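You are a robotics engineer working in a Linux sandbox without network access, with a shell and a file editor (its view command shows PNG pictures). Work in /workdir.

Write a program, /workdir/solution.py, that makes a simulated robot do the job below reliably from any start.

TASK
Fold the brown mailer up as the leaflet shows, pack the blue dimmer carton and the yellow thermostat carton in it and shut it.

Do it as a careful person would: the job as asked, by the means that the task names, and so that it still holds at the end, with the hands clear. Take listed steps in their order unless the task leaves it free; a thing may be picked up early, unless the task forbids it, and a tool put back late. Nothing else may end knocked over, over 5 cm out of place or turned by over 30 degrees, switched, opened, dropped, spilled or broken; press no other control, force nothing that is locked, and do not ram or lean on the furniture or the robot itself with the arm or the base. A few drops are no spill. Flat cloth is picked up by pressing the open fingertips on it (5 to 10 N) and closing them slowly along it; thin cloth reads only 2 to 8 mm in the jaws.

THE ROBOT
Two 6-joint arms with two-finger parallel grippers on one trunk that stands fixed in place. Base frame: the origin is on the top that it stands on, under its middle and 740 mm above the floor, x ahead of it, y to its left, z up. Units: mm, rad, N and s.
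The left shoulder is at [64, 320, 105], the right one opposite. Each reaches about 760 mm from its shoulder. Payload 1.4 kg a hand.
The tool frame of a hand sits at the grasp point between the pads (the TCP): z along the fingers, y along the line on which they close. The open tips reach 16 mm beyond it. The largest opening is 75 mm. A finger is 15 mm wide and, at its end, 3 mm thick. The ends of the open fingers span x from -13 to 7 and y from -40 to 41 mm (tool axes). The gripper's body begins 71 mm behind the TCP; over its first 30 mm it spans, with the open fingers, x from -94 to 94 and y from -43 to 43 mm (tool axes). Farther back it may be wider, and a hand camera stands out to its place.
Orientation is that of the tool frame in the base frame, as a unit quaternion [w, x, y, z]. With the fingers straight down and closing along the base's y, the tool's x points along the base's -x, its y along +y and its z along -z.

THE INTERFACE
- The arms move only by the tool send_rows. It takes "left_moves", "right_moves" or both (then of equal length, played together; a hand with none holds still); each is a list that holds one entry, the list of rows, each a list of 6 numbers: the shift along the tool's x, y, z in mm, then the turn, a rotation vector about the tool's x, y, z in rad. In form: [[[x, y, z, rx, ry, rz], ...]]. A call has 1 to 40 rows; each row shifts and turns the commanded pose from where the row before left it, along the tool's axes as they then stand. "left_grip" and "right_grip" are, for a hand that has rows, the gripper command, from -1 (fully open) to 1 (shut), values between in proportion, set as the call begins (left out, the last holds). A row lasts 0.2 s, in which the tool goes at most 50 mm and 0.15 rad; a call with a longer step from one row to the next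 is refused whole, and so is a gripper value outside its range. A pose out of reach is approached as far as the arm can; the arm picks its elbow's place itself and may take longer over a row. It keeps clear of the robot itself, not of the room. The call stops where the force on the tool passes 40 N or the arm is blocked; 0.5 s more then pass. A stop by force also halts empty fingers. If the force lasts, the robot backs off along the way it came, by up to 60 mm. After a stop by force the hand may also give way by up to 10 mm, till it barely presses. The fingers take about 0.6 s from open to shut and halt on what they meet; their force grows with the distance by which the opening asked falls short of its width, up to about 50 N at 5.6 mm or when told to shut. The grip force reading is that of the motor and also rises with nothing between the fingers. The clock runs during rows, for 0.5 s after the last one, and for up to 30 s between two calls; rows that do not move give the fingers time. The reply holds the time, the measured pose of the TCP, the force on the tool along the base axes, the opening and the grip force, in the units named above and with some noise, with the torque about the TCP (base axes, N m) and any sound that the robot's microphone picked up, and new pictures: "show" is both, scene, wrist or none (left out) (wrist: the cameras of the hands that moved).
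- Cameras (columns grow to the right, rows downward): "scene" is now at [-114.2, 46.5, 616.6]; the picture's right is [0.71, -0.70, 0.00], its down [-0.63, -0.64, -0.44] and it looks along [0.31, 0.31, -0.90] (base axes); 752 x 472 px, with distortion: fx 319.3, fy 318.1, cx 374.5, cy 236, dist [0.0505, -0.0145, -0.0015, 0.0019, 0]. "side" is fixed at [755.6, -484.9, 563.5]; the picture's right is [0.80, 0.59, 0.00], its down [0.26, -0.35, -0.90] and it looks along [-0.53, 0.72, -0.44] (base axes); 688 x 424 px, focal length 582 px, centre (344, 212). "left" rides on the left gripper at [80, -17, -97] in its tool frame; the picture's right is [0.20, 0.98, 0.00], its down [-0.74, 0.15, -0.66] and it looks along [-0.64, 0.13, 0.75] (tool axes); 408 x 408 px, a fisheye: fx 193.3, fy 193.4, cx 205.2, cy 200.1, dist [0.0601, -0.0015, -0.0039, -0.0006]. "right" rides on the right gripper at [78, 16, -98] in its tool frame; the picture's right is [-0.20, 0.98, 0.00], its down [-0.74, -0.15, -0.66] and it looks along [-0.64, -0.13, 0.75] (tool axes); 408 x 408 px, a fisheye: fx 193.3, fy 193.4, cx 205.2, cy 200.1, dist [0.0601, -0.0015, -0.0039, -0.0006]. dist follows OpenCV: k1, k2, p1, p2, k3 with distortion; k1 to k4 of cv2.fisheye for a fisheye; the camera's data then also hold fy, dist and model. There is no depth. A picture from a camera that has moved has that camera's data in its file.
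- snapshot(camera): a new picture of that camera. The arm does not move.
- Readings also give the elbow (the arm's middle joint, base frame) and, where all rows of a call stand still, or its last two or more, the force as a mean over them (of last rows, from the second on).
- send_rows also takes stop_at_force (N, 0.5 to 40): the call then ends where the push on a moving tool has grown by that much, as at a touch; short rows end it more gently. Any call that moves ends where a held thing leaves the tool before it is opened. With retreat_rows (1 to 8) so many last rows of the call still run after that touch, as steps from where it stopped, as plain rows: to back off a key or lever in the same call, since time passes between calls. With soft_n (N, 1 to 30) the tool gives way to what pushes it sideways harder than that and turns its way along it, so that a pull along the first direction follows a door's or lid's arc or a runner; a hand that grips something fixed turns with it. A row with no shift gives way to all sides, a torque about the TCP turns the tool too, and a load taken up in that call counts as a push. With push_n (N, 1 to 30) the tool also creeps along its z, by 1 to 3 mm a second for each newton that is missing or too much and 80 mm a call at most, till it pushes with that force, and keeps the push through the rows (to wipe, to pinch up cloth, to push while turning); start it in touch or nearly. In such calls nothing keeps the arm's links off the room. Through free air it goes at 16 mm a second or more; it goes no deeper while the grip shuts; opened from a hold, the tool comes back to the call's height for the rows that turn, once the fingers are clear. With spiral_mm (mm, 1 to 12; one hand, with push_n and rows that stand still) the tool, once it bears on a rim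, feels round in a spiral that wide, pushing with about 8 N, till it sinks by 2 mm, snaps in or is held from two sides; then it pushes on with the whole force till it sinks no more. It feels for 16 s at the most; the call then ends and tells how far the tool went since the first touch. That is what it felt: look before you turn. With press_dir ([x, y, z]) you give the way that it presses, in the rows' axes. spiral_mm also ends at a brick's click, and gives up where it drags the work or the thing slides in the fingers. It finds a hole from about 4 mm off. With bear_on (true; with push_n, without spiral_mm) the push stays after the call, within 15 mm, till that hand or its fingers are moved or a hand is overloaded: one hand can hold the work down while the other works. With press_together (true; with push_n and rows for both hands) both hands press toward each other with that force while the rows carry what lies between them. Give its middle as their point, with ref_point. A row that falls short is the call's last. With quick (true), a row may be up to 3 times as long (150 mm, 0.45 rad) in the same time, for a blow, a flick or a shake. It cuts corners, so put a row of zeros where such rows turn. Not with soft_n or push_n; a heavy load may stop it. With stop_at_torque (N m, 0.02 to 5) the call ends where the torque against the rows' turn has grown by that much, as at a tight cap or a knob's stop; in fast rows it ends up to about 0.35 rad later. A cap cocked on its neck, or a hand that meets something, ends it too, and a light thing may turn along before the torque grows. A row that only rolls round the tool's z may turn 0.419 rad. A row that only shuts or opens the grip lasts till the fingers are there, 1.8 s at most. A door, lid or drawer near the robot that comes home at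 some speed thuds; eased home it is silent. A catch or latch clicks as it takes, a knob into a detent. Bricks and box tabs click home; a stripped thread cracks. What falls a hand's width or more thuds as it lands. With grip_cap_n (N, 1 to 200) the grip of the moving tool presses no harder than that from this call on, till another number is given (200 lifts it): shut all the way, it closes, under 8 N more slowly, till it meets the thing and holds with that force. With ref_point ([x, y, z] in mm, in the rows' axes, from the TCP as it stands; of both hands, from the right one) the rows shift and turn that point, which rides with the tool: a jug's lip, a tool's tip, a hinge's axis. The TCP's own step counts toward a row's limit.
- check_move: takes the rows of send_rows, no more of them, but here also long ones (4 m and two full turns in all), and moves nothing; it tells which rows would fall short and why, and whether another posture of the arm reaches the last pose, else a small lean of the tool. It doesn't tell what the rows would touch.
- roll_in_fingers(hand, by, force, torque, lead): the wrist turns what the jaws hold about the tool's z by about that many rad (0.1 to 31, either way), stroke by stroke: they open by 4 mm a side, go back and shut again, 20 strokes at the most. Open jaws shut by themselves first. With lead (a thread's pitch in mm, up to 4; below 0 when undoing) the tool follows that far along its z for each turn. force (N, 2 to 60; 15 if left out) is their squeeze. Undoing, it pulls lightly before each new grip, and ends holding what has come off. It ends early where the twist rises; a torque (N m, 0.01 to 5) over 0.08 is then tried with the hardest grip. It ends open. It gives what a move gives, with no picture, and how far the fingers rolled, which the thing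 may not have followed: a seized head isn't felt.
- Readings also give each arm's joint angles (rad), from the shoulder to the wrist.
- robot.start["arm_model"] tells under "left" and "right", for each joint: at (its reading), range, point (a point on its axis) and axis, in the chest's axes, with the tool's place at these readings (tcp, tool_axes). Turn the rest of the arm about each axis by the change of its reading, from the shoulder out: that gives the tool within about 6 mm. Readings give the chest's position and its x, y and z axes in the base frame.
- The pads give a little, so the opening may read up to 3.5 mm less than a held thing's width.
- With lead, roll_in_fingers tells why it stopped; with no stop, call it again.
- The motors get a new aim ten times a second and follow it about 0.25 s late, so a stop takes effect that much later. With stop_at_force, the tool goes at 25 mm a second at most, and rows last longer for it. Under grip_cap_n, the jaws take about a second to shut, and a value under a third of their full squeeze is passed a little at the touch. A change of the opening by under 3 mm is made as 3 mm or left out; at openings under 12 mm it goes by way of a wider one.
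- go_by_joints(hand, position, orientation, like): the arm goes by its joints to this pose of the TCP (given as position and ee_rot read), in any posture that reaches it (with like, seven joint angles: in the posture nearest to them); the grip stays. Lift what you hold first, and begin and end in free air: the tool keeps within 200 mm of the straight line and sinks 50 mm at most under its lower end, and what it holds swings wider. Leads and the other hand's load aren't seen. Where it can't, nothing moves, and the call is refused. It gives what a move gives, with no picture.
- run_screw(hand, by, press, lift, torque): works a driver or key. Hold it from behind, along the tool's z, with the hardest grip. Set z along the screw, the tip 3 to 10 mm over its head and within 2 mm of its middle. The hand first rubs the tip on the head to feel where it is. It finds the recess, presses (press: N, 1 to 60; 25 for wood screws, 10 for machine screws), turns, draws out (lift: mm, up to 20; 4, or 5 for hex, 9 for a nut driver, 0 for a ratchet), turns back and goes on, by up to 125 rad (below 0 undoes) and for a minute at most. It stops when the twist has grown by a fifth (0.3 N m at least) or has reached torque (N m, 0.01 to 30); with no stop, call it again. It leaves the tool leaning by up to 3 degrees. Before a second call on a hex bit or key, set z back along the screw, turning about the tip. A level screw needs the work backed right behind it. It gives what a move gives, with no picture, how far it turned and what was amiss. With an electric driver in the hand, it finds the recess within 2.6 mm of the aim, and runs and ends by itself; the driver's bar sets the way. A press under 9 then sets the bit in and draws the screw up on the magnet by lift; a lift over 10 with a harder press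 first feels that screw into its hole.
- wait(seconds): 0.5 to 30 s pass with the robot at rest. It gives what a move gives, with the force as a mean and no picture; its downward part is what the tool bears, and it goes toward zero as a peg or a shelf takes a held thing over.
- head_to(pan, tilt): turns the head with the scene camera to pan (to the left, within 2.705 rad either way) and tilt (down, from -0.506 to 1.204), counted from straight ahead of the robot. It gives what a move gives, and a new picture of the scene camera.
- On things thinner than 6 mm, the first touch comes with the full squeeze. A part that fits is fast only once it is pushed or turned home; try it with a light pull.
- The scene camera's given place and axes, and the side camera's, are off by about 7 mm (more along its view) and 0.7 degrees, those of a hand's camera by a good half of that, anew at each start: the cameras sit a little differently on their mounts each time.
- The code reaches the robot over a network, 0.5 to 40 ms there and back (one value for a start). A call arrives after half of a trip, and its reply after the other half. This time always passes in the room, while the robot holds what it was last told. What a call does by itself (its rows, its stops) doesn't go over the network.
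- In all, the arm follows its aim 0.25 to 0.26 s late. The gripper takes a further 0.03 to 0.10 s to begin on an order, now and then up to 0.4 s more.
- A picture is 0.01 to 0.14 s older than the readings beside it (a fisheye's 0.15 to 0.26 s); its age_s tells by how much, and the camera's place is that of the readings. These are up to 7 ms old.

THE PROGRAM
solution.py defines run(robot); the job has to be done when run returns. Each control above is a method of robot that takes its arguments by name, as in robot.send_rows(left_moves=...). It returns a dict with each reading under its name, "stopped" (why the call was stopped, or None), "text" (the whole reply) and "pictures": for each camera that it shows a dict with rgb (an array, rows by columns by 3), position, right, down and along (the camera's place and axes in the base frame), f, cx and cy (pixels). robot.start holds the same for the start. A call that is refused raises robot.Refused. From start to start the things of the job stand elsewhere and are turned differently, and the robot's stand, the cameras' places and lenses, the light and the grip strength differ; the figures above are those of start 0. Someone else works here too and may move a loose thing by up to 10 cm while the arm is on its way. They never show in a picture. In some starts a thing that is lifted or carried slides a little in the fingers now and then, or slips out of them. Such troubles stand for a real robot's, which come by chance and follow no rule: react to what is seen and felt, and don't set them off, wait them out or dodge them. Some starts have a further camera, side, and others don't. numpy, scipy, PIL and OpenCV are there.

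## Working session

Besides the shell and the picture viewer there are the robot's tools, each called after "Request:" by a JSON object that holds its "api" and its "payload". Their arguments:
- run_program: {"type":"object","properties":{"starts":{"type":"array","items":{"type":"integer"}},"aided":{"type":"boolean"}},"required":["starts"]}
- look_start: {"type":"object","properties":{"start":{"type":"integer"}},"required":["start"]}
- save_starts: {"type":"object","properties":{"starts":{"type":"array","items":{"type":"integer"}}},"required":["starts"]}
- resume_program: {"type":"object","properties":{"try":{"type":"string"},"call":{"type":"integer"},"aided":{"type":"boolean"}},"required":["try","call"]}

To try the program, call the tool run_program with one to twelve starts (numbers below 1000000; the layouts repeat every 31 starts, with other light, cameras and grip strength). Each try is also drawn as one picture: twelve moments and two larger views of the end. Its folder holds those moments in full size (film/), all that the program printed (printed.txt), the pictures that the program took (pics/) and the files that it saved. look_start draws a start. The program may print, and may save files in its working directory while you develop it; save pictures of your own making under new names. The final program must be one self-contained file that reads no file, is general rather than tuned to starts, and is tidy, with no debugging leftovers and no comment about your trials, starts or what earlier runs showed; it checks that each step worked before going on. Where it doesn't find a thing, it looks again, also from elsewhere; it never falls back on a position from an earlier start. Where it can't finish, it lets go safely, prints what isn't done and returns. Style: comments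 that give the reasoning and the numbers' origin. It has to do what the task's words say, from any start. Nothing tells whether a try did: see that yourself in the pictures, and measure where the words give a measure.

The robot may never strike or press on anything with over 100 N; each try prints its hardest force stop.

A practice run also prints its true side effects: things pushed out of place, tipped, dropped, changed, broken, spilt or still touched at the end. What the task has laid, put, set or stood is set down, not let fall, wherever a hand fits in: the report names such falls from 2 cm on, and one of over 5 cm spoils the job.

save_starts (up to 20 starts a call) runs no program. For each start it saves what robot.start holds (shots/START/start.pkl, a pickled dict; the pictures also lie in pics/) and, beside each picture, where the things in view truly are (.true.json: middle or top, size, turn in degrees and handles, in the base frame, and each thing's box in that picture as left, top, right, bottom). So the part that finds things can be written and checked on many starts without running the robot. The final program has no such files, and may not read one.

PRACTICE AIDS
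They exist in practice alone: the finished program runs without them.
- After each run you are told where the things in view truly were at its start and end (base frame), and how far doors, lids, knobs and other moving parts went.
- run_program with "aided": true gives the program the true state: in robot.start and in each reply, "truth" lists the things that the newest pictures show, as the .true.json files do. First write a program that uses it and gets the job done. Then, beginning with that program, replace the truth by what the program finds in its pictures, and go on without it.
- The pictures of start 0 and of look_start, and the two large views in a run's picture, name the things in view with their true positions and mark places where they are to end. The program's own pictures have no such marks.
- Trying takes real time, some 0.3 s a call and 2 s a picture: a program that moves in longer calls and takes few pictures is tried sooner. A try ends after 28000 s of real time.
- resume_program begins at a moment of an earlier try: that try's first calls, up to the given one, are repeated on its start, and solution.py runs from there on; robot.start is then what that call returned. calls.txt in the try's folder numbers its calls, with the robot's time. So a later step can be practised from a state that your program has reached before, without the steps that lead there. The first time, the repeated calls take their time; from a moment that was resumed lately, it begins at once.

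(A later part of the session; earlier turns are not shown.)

```bash
cd /workdir && cat src/h_pack.py src/i_lid.py
```

```text
# ------------------------------------------------------------------ packing

PACKING = (0, None, -90, 25)             # pitched, so that the hand's plate clears the standing lid


def choose_grasp(body, carton):
    """The hand that takes a carton. Close to a shoulder its camera leaves no room to pitch it as for packing; the carton
    is then carried aslant, and swivels level between the pads as it is set down."""
    options = []
    for arm, carton.pose, pitch in product(body.arms, (carton.pose, carton.pose + (0, 0, np.pi)), (25, 12, 0, -12)):
        attitude = (0, None, -90, pitch)
        poses = [Hand(body, arm, carton, 1).pose(z * UP, attitude) for z in (0, 62)]
        cost = max(arm.nearest(pose)[1] for pose in poses) - .3 * pitch * RAD - .1 * min(arm.room(poses), .3)
        options.append((cost, arm, carton.pose, attitude))
    _, arm, carton.pose, carton.grasp = min(options, key=lambda option: option[0])
    return Hand(body, arm, carton, 1)


def take_carton(hand, carton):
    """Grip a carton across its width, 2 mm over what it stands on; that is felt, since it tells how low to set it down."""
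    body, low, grasp = hand.body, vec(0, 0, carton.foot + 3), carton.grasp
    hand.follow((low + 42 * UP, grasp), step=15)
    body.touch({hand.arm: hand.pose(low, grasp)}, known=False)
    low = low + hand.miss(low, grasp)[2] * UP
    body.note('landed')
    if low[2] > carton.foot + 15:
        raise Trouble(f'the fingers came down on the {carton.name}')
    hand.go((low + 2 * UP, grasp), rest=0)
    hand.go((low + 2 * UP, grasp), opening=0, rest=7, grip_cap_n=25)
    body.note('gripped')
    if not body.holds(hand.arm, carton.size[0] - 6):
        raise Trouble(f'the fingers missed the {carton.name}')
    hand.arm.load = carton
    hand.go((vec(0, 0, 92 if carton.foot == 3 else 55), grasp), step=15)


def set_down(hand, point, attitude):
    """Lower the hand's carton till it stands at a point, and let go of it."""
    body, carton, low = hand.body, hand.arm.load, point + 5 * UP
    lag = hand.follow((low + 76 * UP, attitude), (low + 28 * UP, attitude), step=15) * (1, 1, 0)
    hand.go((low + lag - 5 * UP, attitude), step=6, rest=3)
    body.note('set')
    if hand.miss(low, attitude)[2] > 11:
        hand.go((low + 85 * UP, attitude), step=15)
        raise Trouble(f'the {carton.name} does not go down')
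    hand.go((low + lag - 2 * UP, attitude), opening=carton.size[0] + 9, rest=4, grip_cap_n=200)
    hand.arm.load = None
    hand.go((low + vec(0, -8, 88), attitude), step=18)


# ------------------------------------------------------------------ the lid

def on_lid(panel, x, y, z=MID, wing=0, **angles):
    """A point of the flat blank, and the turn of its panel, once the box stands and the lid's creases are at `angles`."""
    R, t = panel_frames({'back': 89, 'wing+': wing, **angles})[panel]
    return R @ vec(x, y, z) + t, R


def from_the_side(slant):
    """Tool axes, on the flat blank, of jaws that come in along X; by `slant` they point toward the box."""
    return rot_z(slant * RAD) @ vec([0, 0, -1], [-1, 0, 0], [0, 1, 0])


def together(hands, *waypoints, opening=None, **options):
    """Take both hands through the same waypoints, mirrored; a list gives each hand its own."""
    if opening is not None:
        options['grip'] = {hand.arm: opening for hand in hands}
    hands[0].body.move({hand.arm: [hand.pose(*(w[k] if isinstance(w, list) else w)) for w in waypoints]
                        for k, hand in enumerate(hands)}, **options)


def on_wing(wing, x=104):
    point, R = on_lid('wing+', x, 178 + (x - 104) * .33, wing=wing)
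    return point, R @ from_the_side(18)


def take_wing(hand):
    angle = min(hand.mailer.angles['wing' + SIGN[hand.side]], 60)
    hand.reach(*on_wing(angle, 165), 55)
    hand.go(on_wing(angle), step=15)
    hand.grip(*on_wing(angle), 'wing')


def crease_tuck(hand):
    """Twist the tuck over from the side. It is left half open: only its spring against the front wall keeps the lid shut."""
    def gripped(angle, x=54):
        point, R = on_lid('tuck', x, 263, tuck=angle)
        return point, R @ from_the_side(2)

    hand.reach(*gripped(0, 102), 60)
    hand.go(gripped(0), step=15)
    hand.grip(*gripped(0), 'tuck')
    hand.go(*((*gripped(a), -3 * UP) for a in np.linspace(0, 108, 5)), step=10, rest=SET)
    hand.body.note('twisted')
    hand.go(*(gripped(a) for a in (85, 65)), step=10)
    hand.go(gripped(65), opening=36, rest=2)
    hand.go(gripped(65, 100))
    hand.mailer.angles['tuck'] = 65


def fold_wings(hands):
    """Fold each wing flat on to the lid, from where it springs back to square. The other hand holds the box."""
    def astride(x, ahead, push=0):
        point, R = on_lid('lid', x, 178, MID + ahead)
        return point, R @ from_the_side(12), vec(-push, 0, -1)

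    body = hands[0].body
    for hand in hands:
        hand.go(*((*on_wing(a), -1.5 * UP) for a in (30, 60, 85, 110, 85, 58)), step=12)
        hand.go(on_wing(56), opening=30, rest=2)
        hand.go(on_wing(56, 160), (vec(150, 10, 135), on_wing(25)[1]), astride(140, 5)[:2], step=18, rest=0)
        body.note('released')
        for x, ahead, opening, push in ((110, 5, 50, 0), (85, 5, 50, 3), (65, 5, 50, 4), (50, 8, 36, 4), (45, 6, 20, 2), (45, 1.5, 0, 0)):
            hand.go(astride(x, ahead, push), opening=opening, step=8, rest=2)
        body.note('pinched')
    body.wait(5)
    together(hands, astride(45, 8), opening=36, rest=2)
    together(hands, astride(70, 5), astride(125, 5), step=12)
    body.note('wings done')
    hands[0].mailer.angles.update({'wing+': 95, 'wing-': 95})


def fold_lid_flaps(body, mailer):
    hands = [hand_at(body, mailer, side) for side in (1, -1)]
    take_wing(hands[1])
    if mailer.angles['tuck'] < 35:
        crease_tuck(hands[0])
    take_wing(hands[0])
    fold_wings(hands)


def lower_lid(body, mailer):
    """Break the lid's crease, which takes the wings inside the walls. The fingers' straight edge lies across the lid's
    corner and slides on it, so that the push is too steep to shift the box."""
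    hand, across = hand_at(body, mailer, 1), (62, 140, -40, 0)

    def on_corner(lid, above=0):
        R = tool(*across[:3])
        return on_lid('lid', 20, 236.2, 0, lid=lid)[0] + (15 + lid / 4) * R[:, 2] - 6 * R[:, 0] + above * UP, across

    hand.reach(*on_corner(0, 25))
    hand.go(*((*on_corner(lid), vec(0, -.4, -1) * force) for lid, force in ((3, 3), (15, 5), (26, 5), (36, 4), (46, 3))), step=8)
    hand.body.note('lid 46')
    hand.go((*on_corner(54), vec(0, 0, -2)), step=8, rest=SET)
    hand.body.note('lid 54')
    hand.go(on_corner(45, 10), on_corner(33, 30), step=10)
    mailer.angles['lid'] = 34


def tuck_in(body, mailer):
    """Straddle the corner of lid and tuck. The front finger bends the tuck till it clears the front wall, the rear one
    brings the lid down. The box is too light to bend the tuck against, so the other hand stands behind it."""
    def wedge(lid, tuck, radius, push=0, above=0):
        front, rear = on_lid('tuck', 5, 236.2 + radius, 0, lid=lid, tuck=tuck)[0], on_lid('lid', 5, 201, 0, lid=lid)[0]
        R = rot([np.arctan2(*(rear - front)[:0:-1]), 0, 0]) @ tool(45, 180, 0)
        return ((front + rear) / 2 - 6 * R[:, 0] - above * R[:, 2], R, vec(0, push, 0)), np.linalg.norm(front - rear)

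    hand, stop = (hand_at(body, mailer, side) for side in (1, -1))
    behind, leaning = vec(15, 64, 46), rot([-20 * RAD, 0, 0]) @ tool(50, 180, 0)
    stop.reach(behind + vec(20, 25, 25), leaning)
    stop.go((behind, leaning), step=10)
    lid, tuck = mailer.angles['lid'], mailer.angles['tuck']
    (point, R, _), width = wedge(lid, tuck, 44, above=30)
    hand.reach(point, R, width)
    hand.go(wedge(lid, tuck, 44)[0], wedge(lid + 5, tuck + 3, 44, .5)[0], step=8)
    hand.body.note('seated')
    for lid, tuck, radius, push in ((42, 82, 43, 1.5), (47, 100, 41, 2.5), (52, 117, 39, 3), (61, 117, 37, 3), (70, 113, 34, 2.5)):
        waypoint, width = wedge(lid, tuck, radius, push)
        together((hand, stop), [waypoint, (behind, leaning, vec(0, -push, 0))], grip={hand.arm: width}, step=6, rest=2)
        hand.body.note(f'wedge {lid} {tuck} {hand.miss(*waypoint[:2])}')
    body.wait(4)
    together((hand, stop), [wedge(70, 113, 34, above=4)[0], (behind + vec(0, 5, 0), leaning)], grip={hand.arm: 54}, step=8)
    together((hand, stop), [wedge(70, 113, 34, above=60)[0], (behind + vec(60, 25, 60), leaning)], step=12)
    mailer.angles.update(lid=68, tuck=106)


def press_shut(body, mailer):
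    """Press the lid home and hold it till its crease has set."""
    hand, upright = hand_at(body, mailer, 1), (10, 160, -60, 0)

    def on_top(lid, force=0, above=0):
        return on_lid('lid', 5, 215, -2, lid=lid)[0] + above * UP, upright, -force * UP

    lid = mailer.angles['lid']
    hand.reach(*on_top(lid, above=25)[:2])
    hand.go(on_top(lid), on_top(82, 6), on_top(90, 12), step=6, rest=SET)
    hand.body.note('pressed')
    hand.go(on_top(90), on_top(90, above=10), step=3, rest=0)
    hand.go(on_top(90, above=55))
    mailer.angles.update(lid=90, tuck=91)
```

```bash
cd /workdir && grep -H "carton blue\|carton yellow" runs/094_*/out.txt | cut -c10-150; cat src/b4_room.py
```

```text
start62/out.txt:   carton blue [204.6 563. ] 277 foot0 w50.0 vs head [ 19.9  15.7 -55.3] [ 6.6 24. ]
start62/out.txt:   carton blue [212.1 548.2] 280 foot0 w50.0 vs head [  7.5 -14.8   3. ] [14.1  9.2]
start62/out.txt:   carton yellow [216.2 464.9] 279 foot8 w42.0 vs head [ -4.9  11.6 -25.9] [2.2 8.9]
start62/out.txt:   carton yellow [218.8 463.3] 278 foot8 w42.0 vs head [ 2.7 -1.6 -0.4] [4.8 7.3]
start65/out.txt:   carton blue [179.5 261.9] 2 foot8 w50.0 vs head [ -2.9  20.4 -11.6] [ 2.5 23.9]
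start65/out.txt:   carton blue [188.9 264.2] 3 foot8 w50.0 vs head [ 6.3 23.7  1.1] [11.9 26.2]
start65/out.txt:   carton blue [180.8 265.5] 5 foot8 w50.0 vs head [-1.2 23.9 -9.2] [ 3.8 27.5]
start65/out.txt:   carton blue [187.1 259.3] 3 foot8 w50.0 vs head [ 6.4 15.9 -2.5] [10.1 21.3]
start65/out.txt:   carton blue [184.6 262. ] -3 foot8 w50.0 vs head [  2.3  20.5 -16.7] [ 7.6 24. ]
start65/out.txt:   carton blue [187.1 265.6] 2 foot8 w50.0 vs head [2.6 3.7 5.9] [10.1 27.6]
start67/out.txt:   carton blue [235.6 609.8] 33 foot8 w50.0 vs head [-15.7  17.2   0.3] [-13.4  14.8]
start67/out.txt:   carton yellow [158.4 560.9] 28 foot8 w42.0 vs head [-15.4  13.9  -3.8] [-14.6  14.9]
start70/out.txt:   carton blue [251.  475.8] 318 foot8 w50.0 vs head [-0.6 -1.4 -1.4] [-1.   7.8]
start70/out.txt:   carton yellow [191.5 550. ] 313 foot0 w42.0 vs head [ 4.1  8.9 -3.7] [ 3.5 17. ]
start71/out.txt:   carton blue [ 86.4 554.7] 286 foot8 w50.0 vs head [ -3.1   9.2 -10.9] [-2.6  8.7]
start71/out.txt:   carton yellow [113.6 502.9] 285 foot8 w42.0 vs head [-4.9 37.8 -2.6] [-3.4  6.9]
start73/out.txt:   carton blue [103.5 607.7] 75 foot8 w50.0 vs head [-17.4   7.    6.6] [-18.5   6.7]
start73/out.txt:   carton yellow [ 82. 519.] 71 foot8 w42.0 vs head [-15.7   4.2  -3. ] [-16.   5.]
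start76/out.txt:   carton blue [-12.6 557.5] 358 foot8 w50.0 vs head [-8.1 11.8  5.2] [-7.6 15.5]
start76/out.txt:   carton yellow [ 73.2 560.2] -8 foot8 w42.0 vs head [-8.1 14.2 -4.1] [-7.8 15.2]
start85/out.txt:   carton blue [238.1 270.2] 256 foot8 w50.0 vs head [-3.  -0.4 -8.2] [-1.9  1.2]
start85/out.txt:   carton yellow [225.2 182.3] 255 foot8 w42.0 vs head [ 2.7  0.3 -2.5] [5.2 1.3]
start87/out.txt:   carton blue [ 98.6 459.1] 1 foot8 w50.0 vs head [-10.2  -2.1  -0.4] [-5.4 -1.9]
start87/out.txt:   carton yellow [  7.1 457.4] 1 foot8 w42.0 vs head [-9.  -5.5 -0.7] [-6.9 -1.6]


# ------------------------------------------------------------------ the table and what else stands on it

MAST = np.c_[np.linspace((25, 0, 0), (-181, 0, 612), 24), np.full(24, 32)]                 # as balls
FEET = vec((25, 0, 0, 48), *((60, y + dy, 0, 55) for y in (-300, 300) for dy in (-70, 0, 70)))   # the mast's and the arms' plates
WORK = vec(300, 0, 0)                    # where both hands can work on the box


def patches(mask, least):
    """The connected parts of a mask that have at least so many cells."""
    _, labels, stats, _ = cv2.connectedComponentsWithStats(np.uint8(mask))
    return [labels == k for k in np.argsort(-stats[1:, 4]) + 1 if stats[k, 4] >= least]


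def columns(points, heights):
    return np.array([(x, y, z) for x, y, _ in points for z in heights]).reshape(-1, 3)


class Room:
    """The table's outline, the low things on it (the board) and the tall ones (the leaflet), from the head's pictures."""

    def __init__(self, views, blanks):
        plans = [Plan(view, vec([-500, -950, 0], [-500, 950, 0], [850, -950, 0], [850, 950, 0]), 0, 7) for view in views]
        plan, green = plans[0], np.any([p.green & p.seen for p in plans], 0)
        green = np.any(patches(green, 150), 0)
        if not green.any():
            raise Trouble('the table cannot be seen')
        self.outline = cv2.boxPoints(cv2.minAreaRect(np.float32(plan.points[green][:, :2])))

        open_to = [p.seen & ~p.behind(view.balls) for p, view in zip(plans, views)]
        things = np.any(open_to, 0) & ~green & ~plan.grown(np.any([plan.draw(blank.pose, {}) for blank in blanks], 0), 7)
        things &= ~plan.grown(~plan.covered(self.area()), 14)
        coloured = np.any([free & ((p.warmth > .3) | p.blue) for p, free in zip(plans, open_to)], 0)
        low = plan.filled(~plan.filled(~(things & coloured), 7), 14)
        tall = np.any([things & False] + patches(~plan.filled(~(things & ~low), 21), 300), 0)
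        self.patches = [plan.points[patch] for patch in patches(low, 20)]
        points = [columns(patch[::2], (5,)) for patch in self.patches]
        # There is no depth, so the leaflet is taken to fill all that it hides. Its stand is 260 mm high and leans back by 30 degrees.
        for rim in cv2.findContours(np.uint8(tall), cv2.RETR_EXTERNAL, cv2.CHAIN_APPROX_NONE)[0]:
            foot = plan.place(rim[::3, 0])
            points += [foot + z * (UP + .5 * unit(foot.mean(0))) for z in range(0, 271, 30)]
        # A wall may stand past any edge of the table, but for one that the robot works at or that its mast leans out over.
        for a, b in zip(self.outline, np.roll(self.outline, 1, 0)):
            a, b = vec(*a, 0), vec(*b, 0)
            if (to_segment(np.array([WORK, -100 * unit(WORK)]), a, b) > (220, 80)).all():
                out = unit((a + b)[:2] / 2 - self.outline.mean(0))
                points.append(columns(np.linspace(a, b, int(np.linalg.norm(b - a) / 40)) + vec(*out, 0) * 15, range(0, 481, 40)))
        points = np.vstack(points)
        self.points = points[np.hypot(points[:, 0] - 150, abs(points[:, 1]) - 200) < 700]

    def cloud(self):
        return self.points

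    def area(self):
        return np.pad(self.outline, ((0, 0), (0, 1)))

    def support(self, points):
        """How far (mm) the least of the points lies within the table's edge."""
        return min(cv2.pointPolygonTest(self.outline, (float(x), float(y)), True) for x, y, _ in points)

    def on_board(self, point):
        return any(cv2.pointPolygonTest(cv2.convexHull(np.float32(patch[:, :2])), tuple(map(float, point[:2])), True) > 0
                   for patch in self.patches)


def find_blank(views):
    """The flat blank, from the picture that shows it best."""
    found = []
    for view in views:
        blank = Mailer((200, 0, 0))
        Sighting(view, blank.cloud(), 420, 6).shift(blank, range(0, 360, 4))
        sighting = Sighting(view, blank.cloud(), 50, 2)
        sighting.refine(blank, {}, (4, 3, 2, 1.5))
        doubt, shown = sighting.doubt(blank)
        found.append((shown - 5 * doubt, blank))
    score, blank = max(found, key=lambda pair: pair[0])
    return blank if score > .4 else None


class Carton:
    """A carton: its size as it lies (across, along, high), its pose with Y along it, and the height that it lies at."""

    def __init__(self, colour, name, size, berth):
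        self.colour, self.name, self.berth = colour, f'{colour} {name} carton', berth
        self.flat = self.size = vec(*size)
        self.pose, self.foot, self.grasp, self.packed = None, 0, None, False

    def cloud(self):
        box = np.mgrid[-.5:.5:4j, -.5:.5:5j, 0:1:2j].reshape(3, -1).T
        return np.zeros((0, 3)) if self.pose is None else placed(self.pose, box * self.size + self.foot * UP)

    def lies_in(self, mailer):
        return self.pose is not None and (abs(within(mailer.pose, self.pose * (1, 1, 0))[:2]) < (68, 36)).all()

    def find(self, view, area, room, mailer):
        """Look for the carton within an area, and tell whether it was found."""
        front_wall = placed(mailer.pose, [on_panel(mailer.angles, 'front', x, y) for x, y in PANELS['front'][3]])
        plan = Plan(view, area, 0, 4, 20)
        for patch in patches(plan.filled(getattr(plan, self.colour), 12) & plan.covered(area), 35)[:3]:
            middle = plan.points[patch].mean(0)
            near = Plan(view, [middle], 90, 1, 20)
            # The print is white, and in places runs nearly from edge to edge.
            mask = near.covered(*(near.points[part] for part in patches(near.filled(getattr(near, self.colour), 8), 300)[:1]))
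            known = near.seen & (mask | ~(near.behind(view.balls) | near.covered(front_wall)))
            foot = 3 if (abs(within(mailer.pose, middle)[:2]) < (93, 59)).all() else 8 * room.on_board(middle)
            fits = []
            for size in (self.flat, self.flat[::-1]):             # it may have been knocked on to its side
                corners = np.mgrid[-.5:.5:2j, -.5:.5:2j, 0:1:2j].reshape(3, -1).T * size + foot * UP

                def wrong(x):
                    drawn = near.covered(placed((x[0], x[1], x[2] / 40), corners))
                    return ((drawn != mask) & known).sum() / drawn.sum() + .25 * (drawn & ~known).sum() / drawn.sum()

                x = min((vec(*middle[:2], yaw * 40) for yaw in np.arange(0, np.pi, .2)), key=wrong)
                fit = minimize(wrong, x, method='Nelder-Mead', options={'initial_simplex': x + np.eye(4, 3) * 8, 'xatol': .3})
                fits.append((fit.fun + .06 * len(fits), fit.x / (1, 1, 40), size))
            misfit, pose, size = min(fits, key=lambda fit: fit[0])
            if misfit < .3:
                self.pose, self.size, self.foot = pose, size, foot
                return True
        return False
```

```bash
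cd /workdir && cat tmp/t7.py; python3 tmp/t7.py 094_start65; python3 tmp/lb.py 094_start65 426 434 | cut -c1-200; sed -n '/^def arm_balls/,/^def gap_between/p' src/a_geom.py; python3 tmp/lb.py 094_start85 400 450 | cut -c1-200 | grep "w[45][0-9]"
```

```text
# the refused poses: gaps by the model
import sys,pickle,os,glob; sys.path.insert(0,'/workdir'); os.chdir('/workdir/tmp')
from solution import *
import builtins; print=builtins.print
st=pickle.load(open('../shots/0/start.pkl','rb')); A={n:Arm(n,st) for n in('left','right')}
def parts(q,shoulder):
    p,R=forward(q,shoulder); balls,out=HAND_BALLS[:,:3]@R.T+p,vec(np.cos(q[0]),np.sin(q[0]),0); pivot=shoulder+20*out; elbow=pivot+264*(np.sin(q[1])*out+np.cos(q[1])*UP)
    rods=((shoulder-105*UP,pivot,58),(pivot,elbow,45),(vec(25,0,0),vec(-181,0,612),50))
    G=np.array([to_segment(balls,a,b)-HAND_BALLS[:,3]-r for a,b,r in rods]); i,j=np.unravel_index(G.argmin(),G.shape); return round(G.min()),int(i),int(j)
def gap(off):
    for n,a in A.items(): a.offset=off[n]
    B=[a.balls(a.joints(a.command)) for a in A.values()]; D=cdist(B[0][:,:3],B[1][:,:3])-B[0][:,3:]-B[1][:,3]; i,j=np.unravel_index(D.argmin(),D.shape); return round(D.min()),int(i),int(j)
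for d in sorted(glob.glob(f'../runs/{sys.argv[1]}_*')):
    if not os.path.exists(d+'/log.pkl'): continue
    L=pickle.load(open(d+'/log.pkl','rb')); c=0
    for e0,e in zip(L[1:],L[2:]):
        if not e['cmd'] or 'would meet' not in e0['reply']['text']: continue
        c+=1
        if c>3: break
        for n,a in A.items(): a.read(e['reply']); a.command=e['cmd'][n][0]
        if e['name']!='go_by_joints':
            for n,a in A.items(): a.command=a.reading
        print(d[-7:],e0['n'],e0['tag'][:12],e0['reply']['text'].split('would meet')[1][:32],'read',gap({n:np.zeros(9) for n in A}),'true',gap({n:e['cmd'][n][1] for n in A}),'own',[parts(a.joints(a.command),a.shoulder) for a in A.values()],[(a.command[0].round(),a.joints(a.command).round(2),a.opening) for a in A.values()])
426 head_ t996 | l [232. 391. 120.] cmd[232. 392. 123.] F[ 1.  1. -0.] w75 | r [ 229. -404.  128.] cmd[ 227. -404.  127.] F[2. 0. 1.] w75 M[297.   4.   2.] -91 t0
427 head_ t1001 | l [232. 391. 120.] cmd[232. 392. 123.] F[ 1. -1. -1.] w75 | r [ 229. -404.  128.] cmd[ 227. -404.  127.] F[2. 0. 0.] w75 M[297.   4.   2.] -91 t0
428 send_ t1009 | l [232. 391. 120.] cmd[232. 392. 123.] F[ 0.  0. -1.] w75 | r [165. 241.  85.] cmd[164. 243.  80.] F[2. 4. 2.] w75 M[297.   4.   2.] -91 t0
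429 snaps t0 M[297.   4.   2.] -91 t0
430 send_ t1010 | l [232. 391. 120.] cmd[232. 392. 123.] F[ 1. -1. -0.] w75 | r [165. 241.  84.] cmd[159. 263.  72.] F[0. 2. 1.] w75 M[297.   4.   2.] -91 t0
431 send_ t1011 | l [232. 391. 120.] cmd[232. 392. 123.] F[ 0.  0. -0.] w75 | r [165. 241.  84.] cmd[159. 263.  72.] F[2. 2. 0.] w75 M[297.   4.   2.] -91 t0
432 send_ t1011 | l [232. 391. 120.] cmd[232. 392. 123.] F[1. 1. 0.] w75 | r [165. 241.  84.] cmd[156. 280.  61.] F[1. 2. 0.] w75 M[297.   4.   2.] -91 t0
433 send_ t1012 | l [232. 391. 120.] cmd[232. 392. 123.] F[ 1. -1.  0.] w75 | r [165. 241.  84.] cmd[156. 280.  61.] F[1. 2. 1.] w75 M[297.   4.   2.] -91 t0
434 send_ t1014 | l [232. 391. 120.] cmd[232. 392. 123.] F[ 1.  0. -1.] w75 | r [165. 240.  85.] cmd[165. 241.  84.] F[-1. -3. -1.] w75 M[297.   4.   2.] -91 t0
def arm_balls(q, shoulder, opening):
    """Balls (x, y, z, radius) that wrap the whole arm: fingers, the plate that they run on, motor, camera, links."""
    p, R = forward(q, shoulder)
    w, camera = opening / 2, -17 * np.sign(shoulder[1])
    half = vec([0, w + 1, 9, 7], [-7, w + 3, -8, 12], [-14, w + 5, -32, 18], [-10, w + 8, -56, 18], [-48, w + 5, -50, 16],
               [-80, 33, -82, 18], [-44, 33, -84, 18], [-8, 33, -84, 18], [-78, 10, -72, 18])
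    hand = np.vstack([np.stack([half, half * [1, -1, 1, 1]], 1).reshape(-1, 4), [-44, 0, -120, 32], [-44, 0, -162, 34],
                      [10, camera * .4, -118, 12], [35, camera * .6, -114, 12], [60, camera * .8, -110, 12],
                      [86, camera, -104, 17]])
    out = vec(np.cos(q[0]), np.sin(q[0]), 0)
    upper, fore, last = (np.sin(a) * out + np.cos(a) * UP for a in np.cumsum(q[1:4]))
    wrist = p - R @ WRIST_TO_TCP
    links = [wrist - 74 * last - u * fore for u in np.linspace(0, 245, 8)] + [wrist + 58 * np.cross(last, np.cross(UP, out))]
    links += [shoulder + 20 * out + u * upper for u in np.linspace(0, 264, 7)]
    links.append(links[-1] - 45 * fore)                                # the forearm's housing stands out behind the elbow
    return np.vstack([np.c_[hand[:, :3] @ R.T + p, hand[:, 3]], np.c_[links, np.repeat([36, 45], [8, 9])]])


def gap_between(a, b):
400 send_ t938 | l [225. 399. 126.] cmd[228. 401. 125.] F[-1. -0.  1.] w50 | r [236. -55.  49.] cmd[239. -55.  49.] F[-2. -0.  0.] w2 M[295.   0.   3.] -90 t2
401 send_ t940 | l [225. 399. 126.] cmd[228. 401. 125.] F[-0. -0. -0.] w50 | r [234. -92.  50.] cmd[234. -94.  51.] F[-2.  1. -1.] w2 M[293. -37.   4.] -90 t2
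402 send_ t941 | l [225. 399. 126.] cmd[228. 401. 125.] F[ 0. -0. -0.] w50 | r [233. -94.  48.] cmd[234. -94.  48.] F[1. 1. 1.] w40 M[292. -38.   2.] -90 t0
403 send_ t942 | l [225. 399. 126.] cmd[228. 401. 125.] F[ 0. -0.  0.] w50 | r [232. -95. 101.] cmd[232. -94. 104.] F[ 1.  0. -1.] w40 M[292. -38.   2.] -90 t0
404 send_ t946 | l [225. 399. 126.] cmd[228. 401. 125.] F[1. 0. 0.] w50 | r [ 232. -395.  124.] cmd[ 230. -395.  123.] F[-3.  1. -2.] w75 M[292. -38.   2.] -90 t0
405 head_ t947 | l [225. 399. 126.] cmd[228. 401. 125.] F[-0. -0.  0.] w50 | r [ 232. -395.  124.] cmd[ 230. -395.  123.] F[1. 0. 1.] w75 M[292. -38.   2.] -90 t0
406 send_ t956 | l [272. -72. 115.] cmd[277. -71. 113.] F[ 4. -8.  3.] w50 | r [ 231. -395.  124.] cmd[ 230. -395.  123.] F[-0.  0.  1.] w75 M[292. -38.   2.] -90 t0
407 head_ t957 | l [273. -71. 115.] cmd[277. -71. 113.] F[ 1. -2.  0.] w50 | r [ 231. -395.  124.] cmd[ 230. -395.  123.] F[1. 0. 0.] w75 M[292. -38.   2.] -90 t0
408 send_ t958 | l [280. -71. 102.] cmd[283. -71.  99.] F[-2.  1. -1.] w50 | r [ 231. -395.  124.] cmd[ 230. -395.  123.] F[1. 1. 0.] w75 M[292. -38.   2.] -90 t0
409 send_ t960 | l [284. -73.  52.] cmd[287. -72.  50.] F[ 2. -4.  1.] w50 | r [ 231. -395.  124.] cmd[ 230. -395.  123.] F[-0.  1.  0.] w75 M[292. -38.   2.] -90 t0
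410 send_ t962 | l [285. -73.  32.] cmd[288. -72.  18.] F[ 1. -4.  7.] w50 | r [ 231. -395.  124.] cmd[ 230. -395.  123.] F[0. 1. 0.] w75 M[292. -38.   2.] -90 t0
423 send_ t988 | l [216. 177.  30.] cmd[217. 177.  30.] F[0. 1. 0.] w42 | r [ 231. -395.  123.] cmd[ 230. -395.  123.] F[ 1.  2. -0.] w75 M[292. -38.   2.] -90 t0
424 send_ t990 | l [215. 178.  68.] cmd[218. 178.  70.] F[ 4. -3.  2.] w42 | r [ 231. -395.  123.] cmd[ 230. -395.  123.] F[ 1. -1. -1.] w75 M[292. -38.   2.] -90 t0
425 send_ t993 | l [275.  -8. 113.] cmd[278.  -9. 113.] F[-1.  2. -2.] w42 | r [ 231. -395.  123.] cmd[ 230. -395.  123.] F[ 0. -1.  0.] w75 M[292. -38.   2.] -90 t0
426 head_ t994 | l [275.  -8. 113.] cmd[278.  -9. 113.] F[-1.  1. -3.] w42 | r [ 231. -395.  123.] cmd[ 230. -395.  123.] F[0. 0. 1.] w75 M[292. -38.   2.] -90 t0
427 send_ t996 | l [282.  -9. 102.] cmd[284.  -9.  99.] F[-1.  1.  1.] w42 | r [ 231. -395.  123.] cmd[ 230. -395.  123.] F[ 0. -0.  1.] w75 M[292. -38.   2.] -90 t0
428 send_ t997 | l [286.  -9.  52.] cmd[287.  -9.  49.] F[-0. -0. -0.] w42 | r [ 231. -395.  123.] cmd[ 230. -395.  123.] F[1. 0. 1.] w75 M[292. -38.   2.] -90 t0
429 send_ t1000 | l [286. -10.  27.] cmd[287.  -9.  18.] F[ 0. -2.  4.] w42 | r [ 231. -395.  123.] cmd[ 230. -395.  123.] F[ 0.  0. -0.] w75 M[292. -38.   2.] -90 t0
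430 send_ t1001 | l [286. -10.  26.] cmd[287.  -9.  21.] F[0. 0. 2.] w52 | r [ 231. -395.  123.] cmd[ 230. -395.  123.] F[ 0. -0.  0.] w75 M[292. -38.   2.] -90 t0
431 send_ t1003 | l [277.  -8. 108.] cmd[277.  -9. 111.] F[ 0. -1. -1.] w52 | r [ 231. -395.  123.] cmd[ 230. -395.  123.] F[ 0.  1. -0.] w75 M[292. -38.   2.] -90 t0
435 send_ t1018 | l [226.   6. 109.] cmd[227.   6. 107.] F[-0.  0.  0.] w50 | r [ 231. -395.  123.] cmd[ 230. -395.  123.] F[1. 0. 1.] w75 M[292. -38.   2.] -90 t0
436 head_ t1019 | l [226.   6. 109.] cmd[227.   6. 107.] F[-0.  0.  0.] w50 | r [ 231. -395.  123.] cmd[ 230. -395.  123.] F[ 1. -0.  1.] w75 M[292. -38.   2.] -90 t0
437 send_ t1021 | l [228.   4.  56.] cmd[230.   5.  52.] F[0. 0. 1.] w50 | r [ 231. -395.  123.] cmd[ 230. -395.  123.] F[1. 1. 0.] w75 M[292. -38.   2.] -90 t0
440 send_ t1025 | l [242.  42.  51.] cmd[246.  43.  51.] F[ 1. -2.  0.] w40 | r [ 230. -395.  123.] cmd[ 230. -395.  123.] F[ 0.  0. -1.] w75 M[304.  -3.   2.] -90 t0
441 send_ t1026 | l [240.  44. 105.] cmd[243.  44. 107.] F[-1.  0. -1.] w40 | r [ 230. -395.  123.] cmd[ 230. -395.  123.] F[ 0.  0. -0.] w75 M[304.  -3.   2.] -90 t0
444 send_ t1039 | l [357. 178. 145.] cmd[360. 177. 145.] F[-2. -1.  0.] w55 | r [ 230. -395.  123.] cmd[ 230. -395.  123.] F[-0.  0. -0.] w75 M[304.  -3.   2.] -90 t0
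445 head_ t1040 | l [357. 178. 145.] cmd[360. 177. 145.] F[-1. -0. -1.] w55 | r [ 230. -395.  123.] cmd[ 230. -395.  123.] F[ 0.  0. -0.] w75 M[304.  -3.   2.] -90 t0
446 send_ t1042 | l [363. 115. 127.] cmd[364. 115. 127.] F[ 1.  1. -0.] w55 | r [ 230. -395.  123.] cmd[ 230. -395.  123.] F[ 0.  0. -0.] w75 M[304.  -3.   2.] -90 t0
```

```bash
cd /workdir && python3 tmp/t7.py 094 | cut -c1-330; for s in 64 77 84; do echo "#### $s"; cut -c1-170 runs/094_start$s/out.txt | grep -v "^   [0-9]* t[0-9]* seen\|^survey\|plan.*here [0-9.]* cpu\|^[0-9]*       " ; done
```

```text
start65 430 pack the blu  the other arm; short by 11.0 mm read (15, 34, 8) true (39, 34, 8) own [(41, 1, 0), (157, 2, 0)] [(array([232., 391., 120.]), array([ 0.4, -0.3,  2. ,  1.2,  0. ,  0.4]), 74.9), (array([165., 241.,  84.]), array([ 1.3,  0.9,  0.6,  1.1, -0.2, -0.4]), 74.6)]
start65 431 pack the blu  the other arm; short by 11.0 mm read (15, 34, 8) true (39, 34, 8) own [(41, 1, 0), (157, 2, 0)] [(array([232., 391., 120.]), array([ 0.4, -0.3,  2. ,  1.2,  0. ,  0.4]), 74.9), (array([165., 241.,  84.]), array([ 1.3,  0.9,  0.6,  1.1, -0.2, -0.4]), 74.6)]
start65 432 pack the blu  the other arm; short by 14.0 mm read (15, 34, 8) true (39, 34, 8) own [(41, 1, 0), (157, 2, 0)] [(array([232., 391., 120.]), array([ 0.4, -0.3,  2. ,  1.2,  0. ,  0.4]), 74.9), (array([165., 241.,  84.]), array([ 1.3,  0.9,  0.6,  1.1, -0.2, -0.4]), 74.6)]
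start70 139 fold the lef  the robot's body; short by 11.0 read (207, 11, 32) true (212, 1, 14) own [(7, 0, 0), (85, 2, 0)] [(array([225., 166.,  35.]), array([-0.5, -0.8,  2.8,  0.4,  0.1, -0.5]), 0.0), (array([ 236., -102.,  -23.]), array([0.7, 0.1, 2.3, 0.5, 0. , 0.9]), 0.0)]
start77 70   the robot's body; short by 4.0  read (416, 35, 6) true (420, 35, 6) own [(48, 1, 0), (2, 0, 0)] [(array([228., 400., 128.]), array([ 0.4, -0.3,  2.1,  1.2, -0. ,  0.4]), 74.8), (array([ 221., -185.,   91.]), array([ 0.7, -1.2,  2.8,  0.6,  0.3,  0.6]), 75.0)]
start84 140 raise the fr  the robot's body; short by 6.0  read (155, 32, 23) true (146, 32, 23) own [(38, 0, 1), (80, 0, 0)] [(array([115., 157., -13.]), array([-1.4, -0.4,  2.7,  0.7, -0.4, -1.1]), 0.0), (array([218., -83.,  42.]), array([ 0.5, -0.3,  2.7,  0.2, -0.5,  1. ]), 0.0)]
start84 142 raise the fr  the robot's body; short by 12.0 read (155, 32, 23) true (146, 32, 23) own [(38, 0, 1), (80, 0, 0)] [(array([115., 157., -13.]), array([-1.4, -0.4,  2.7,  0.7, -0.4, -1.1]), 0.0), (array([218., -83.,  42.]), array([ 0.5, -0.3,  2.7,  0.2, -0.5,  1. ]), 0.0)]
start84 216 fold the lef  the robot's body; short by 18.0 read (155, 33, 23) true (143, 33, 23) own [(20, 0, 0), (58, 2, 0)] [(array([193., 344.,  43.]), array([ 1. , -0.2,  2.5,  1.2,  0.8,  1.4]), 0.0), (array([212.,  65., -41.]), array([1.1, 0.6, 1.7, 0.8, 0.2, 1.5]), 0.0)]
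#### 64
wall 05:14:11
   plan raise the back wall: here inf -> [210.  -5. -26.] 0.79 cpu7
   plan raise the back wall: here 1.04 -> [210.  -5. -26.] 0.78 cpu17
== 82 t176 raise the back wall #1
## a flap could not be lifted by its edge
113 t243 seen [215.  -6.] -24 d0.000 s0.98 e[ 2.4 -0.7] -0.5 f38
== 113 t243 raise the back wall #2
## the fingers missed the tuck
137 t301 seen [215.  -3.] -24 d0.000 s0.98 e[ 1.6 -1.1] 0.3 f39
   plan raise the back wall: here 1.16 -> [210.  35. -26.] 0.75 cpu37
== 145 t326 raise the back wall #3
## the fingers missed the tuck
169 t374 seen [218.  43.] -28 d0.000 s1.00 e[ 2.2 -0.5] -0.3 f39
   plan raise the back wall: here 1.29 -> [210.  15. -16.] 0.82 cpu48
== 177 t399 raise the back wall #4
## the fingers missed the tuck
201 t446 seen [211.  20.] -15 d0.000 s0.97 e[ 1.3 -1.5] -0.5 f39
   plan raise the back wall: here 1.25 -> [195.  35. -16.] 0.99 cpu61
== 209 t473 raise the back wall #5
## the fingers missed the tuck
230 t516 seen [193.  50.] -10 d0.000 s0.97 e[ 1.6 -1.2] 0.1 f35 fe--7 w-8(1)
## could not raise the back wall
## Not done: raise the back wall; raise the front wall; fold the right ears in; fold the left ears in; crease the right side wall; crease the left side wall; roll the rig
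calls 230 t 516.3 cpu 68 05:30:59
#### 77
wall 05:13:05
   plan raise the back wall: here inf -> [ 240. -115.  186.] 1.89 cpu17
  !! call 70 : right hand out of reach, approached as far as the arm can: row 10 (row 10: the arm would meet the robot's body; short by 4.0 mm and 0.035 rad)
== 76 t177 raise the back wall #1
113 t281 seen [ 242. -115.] -176 d0.000 s1.00 e[3.8 1.8] -0.6 f30 b90 be+-35 be--25(-35)
== 113 t281 raise the front wall #1
131 t342 seen [ 242. -116.] -176 d0.001 s1.00 e[3.1 1. ] 0.2 f90 b91 be+-35 fe--34 be--24(-35)
   plan fold the left ears in: here inf -> [ 310. -200.  -70.] 0.97 cpu53
140 t376 seen [ 312. -201.] -70 d0.007 s1.00 e[4.3 0.3] -0.4 f89 b91 fe+-37 be+-36 fe--37 be--31
== 140 t376 fold the left ears in #1
176 t447 seen [ 315. -203.] -71 d0.003 s1.00 e[4.4 0.7] -0.3 f76 b81 fe+-34 be+-36 fe-81 be--17
   plan fold the left ears in: here 1.12 -> [220. -60. -80.] 0.62 cpu67
185 t474 seen [224. -62.] -80 d0.000 s0.90 e[4.5 0.2] -0.2 f75 b81 fe+-28 be+-35 fe-82 be--19
== 185 t474 fold the left ears in #2
  !! call 191 fold the left ears in: stopped in row 3 (left hand): the arm was blocked (forearm on something outside); the commanded pose is now the measured one
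## stopped in row 3 (left hand): the arm was blocked (forearm on something outside); the commanded pose is now the measured one
202 t516 seen [224. -63.] -80 d0.000 s0.91 e[4.5 0.2] -0.2 f77 b81 fe+-28 be+-35 fe-81 be--19
== 202 t516 fold the left ears in #3
  !! call 208 fold the left ears in: stopped in row 3 (left hand): the arm was blocked (forearm on something outside); the commanded pose is now the measured one
## stopped in row 3 (left hand): the arm was blocked (forearm on something outside); the commanded pose is now the measured one
219 t559 seen [226. -64.] -80 d0.000 s0.91 e[ 4.7 -0.1] -0.2 f77 b82 fe+-28 be+-35 fe-82 be--19
   plan fold the left ears in: here 1.02 -> [265. -60. -70.] 0.63 cpu86
228 t585 seen [262. -63.] -71 d0.000 s0.88 e[ 4.4 -0.2] 0.4 f76 b82 fe+-30 be+-34 fe-81 be--18
== 228 t585 fold the left ears in #4
  !! call 234 fold the left ears in: stopped in row 4 (left hand): the arm was blocked; the commanded pose is now the measured one
## stopped in row 4 (left hand): the arm was blocked; the commanded pose is now the measured one
  !! call 238 fold the left ears in: stopped in row 3 (left hand): the arm was blocked (upper arm on something outside); the commanded pose is now the measured one
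246 t624 seen [262. -64.] -71 d0.000 s0.88 e[4.5 0.2] 0.4 f77 b81 fe+-29 be+-34 fe-81 be--18
== 246 t624 fold the left ears in #5
  !! call 252 fold the left ears in: stopped in row 4 (left hand): the arm was blocked; the commanded pose is now the measured one
## stopped in row 4 (left hand): the arm was blocked; the commanded pose is now the measured one
  !! call 256 fold the left ears in: stopped in row 4 (left hand): the arm was blocked (upper arm on something outside); the commanded pose is now the measured one
264 t662 seen [263. -64.] -71 d0.000 s0.88 e[4.8 0.3] 0.3 f77 b81 fe+-30 be+-34 fe-81 be--19
## could not fold the left ears in
## Not done: fold the left ears in; fold the right ears in; crease the left side wall; crease the right side wall; roll the left side wall over; roll the right side wall 
calls 264 t 662.3 cpu 104 05:33:37
#### 84
wall 05:12:12
   plan raise the back wall: here inf -> [210.  75. -16.] 1.66 cpu17
  !! call 30 : stopped in row 34 (right hand): the force on the tool passed its limit at 40 N (the readings are from after the stop); the commanded pose is now the measur
## stopped in row 34 (right hand): the force on the tool passed its limit at 40 N (the readings are from after the stop); the commanded pose is now the measured one
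41 t96 seen [ 71. 184.] -30 d0.000 s0.84 e[0.8 2.8] -0.3 
   plan raise the back wall: here 1.99 -> [210.  75. -16.] 1.64 cpu36
== 81 t187 raise the back wall #1
  !! call 115 raise the back wall: stopped in row 6 (right hand): the arm was blocked (forearm on something outside); the commanded pose is now the measured one
## stopped in row 6 (right hand): the arm was blocked (forearm on something outside); the commanded pose is now the measured one
  !! call 119 raise the back wall: stopped in row 4 (right hand): the arm was blocked; the commanded pose is now the measured one
127 t287 seen [214.  72.] -16 d0.000 s1.00 e[0.6 2.2] -0.2 f27 b90 be+-31 fe-6 be--31 o--9(0) t-7(-0) i-6
   plan raise the front wall: here 1.30 -> [210.  95. -16.] 0.62 cpu45
== 135 t315 raise the front wall #1
  !! call 140 raise the front wall: left hand out of reach, approached as far as the arm can: row 12 (row 12: the arm would meet the robot's body; short by 6.0 mm and 0.0
  !! call 142 raise the front wall: left hand out of reach, approached as far as the arm can: row 1 (row 1: the arm would meet the robot's body; short by 12.0 mm and 0.05
157 t364 seen [210.  97.] -14 d0.001 s1.00 e[0.2 1.6] -0.1 f90 b89 fe+-35 be+-33 fe-7 be--32
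   plan fold the right ears in: here inf -> [ 325.  160. -120.] 0.96 cpu57
166 t399 seen [329. 159.] -120 d0.006 s0.89 e[0.8 1. ] 0.3 f86 b88 fe+-2(-37) be+-29 fe--36 be--33
== 166 t399 fold the right ears in #1
201 t464 seen [328. 158.] -120 d0.005 s0.87 e[ 0.4 -0. ] 0.4 f86 b79 fe+81(-37) be+86 fe--36 be--32
   plan fold the left ears in: here inf -> [ 250.  160. -110.] 1.43 cpu79
210 t497 seen [254. 159.] -110 d0.001 s0.91 e[0.2 0.6] -0.1 f83 b80 fe+80(-37) be+85 fe--36 be--34
== 210 t497 fold the left ears in #1
  !! call 216 fold the left ears in: left hand out of reach, approached as far as the arm can: row 7 (row 7: the arm would meet the robot's body; short by 18.0 mm and 0.0
## a hand fell short of its way
226 t538 seen [253. 156.] -110 d0.001 s0.91 e[0.3 0.7] 0.1 f83 b81 fe+79 be+85 fe--36 be--34
== 226 t538 fold the left ears in #2
  !! call 232 fold the left ears in: left hand out of reach, approached as far as the arm can: row 7 (row 7: the arm would meet the robot's body; short by 16.0 mm and 0.0
## a hand fell short of its way
242 t586 seen [252. 153.] -110 d0.001 s0.91 e[0.3 0.6] 0.3 f83 b80 fe+78 be+84 fe--36 be--34
   plan fold the left ears in: here 1.89 -> [355. 220. -90.] 1.46 cpu113
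251 t618 seen [352. 218.] -90 d0.009 s0.94 e[ 0.1 -0.6] -0.2 f81 b79 fe+87(-37) be+86 w+6 fe--35 be--32
== 251 t618 fold the left ears in #3
  !! call 257 fold the left ears in: left hand out of reach, approached as far as the arm can: row 7 (row 7: the arm would meet the robot's body; short by 13.0 mm and 0.0
  !! call 259 fold the left ears in: left hand out of reach, approached as far as the arm can: row 2 (row 2: the arm would meet the robot's body; short by 17.0 mm and 0.0
## a hand fell short of its way
269 t661 seen [352. 216.] -90 d0.009 s0.94 e[-0.1 -0.3] -0.1 f81 b78 fe+86(-37) be+86 w+8 fe--34 be--32
== 269 t661 fold the left ears in #4
  !! call 275 fold the left ears in: left hand out of reach, approached as far as the arm can: row 7 (row 7: the arm would meet the robot's body; short by 12.0 mm and 0.0
  !! call 277 fold the left ears in: left hand out of reach, approached as far as the arm can: row 2 (row 2: the arm would meet the robot's body; short by 17.0 mm and 0.1
## a hand fell short of its way
287 t711 seen [353. 212.] -90 d0.011 s0.94 e[-0.1 -0.4] 0.1 f81 b76 fe+87(-37) be+86 w+8 fe--35 be--32
   plan fold the left ears in: here 2.10 -> [ 265.  200. -100.] 1.46 cpu146
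296 t741 seen [269. 201.] -100 d0.001 s0.93 e[-0.   0.5] 0.0 f78 b77 fe+86(-36) be+86 fe--32 be--32
== 296 t741 fold the left ears in #5
  !! call 302 fold the left ears in: left hand out of reach, approached as far as the arm can: row 7 (row 7: the arm would meet the robot's body; short by 10.0 mm and 0.0
  !! call 304 fold the left ears in: left hand out of reach, approached as far as the arm can: row 1 (row 1: the arm would meet the robot's body; short by 32.0 mm and 0.0
## a hand fell short of its way
314 t784 seen [269. 198.] -100 d0.001 s0.93 e[0.  0.2] 0.2 f79 b79 fe+86(-36) be+86 fe--32 be--32
## could not fold the left ears in
## Not done: fold the left ears in; crease the right side wall; crease the left side wall; roll the right side wall over; roll the left side wall over; pack the blue dimm
calls 314 t 783.6 cpu 160 05:36:50
```

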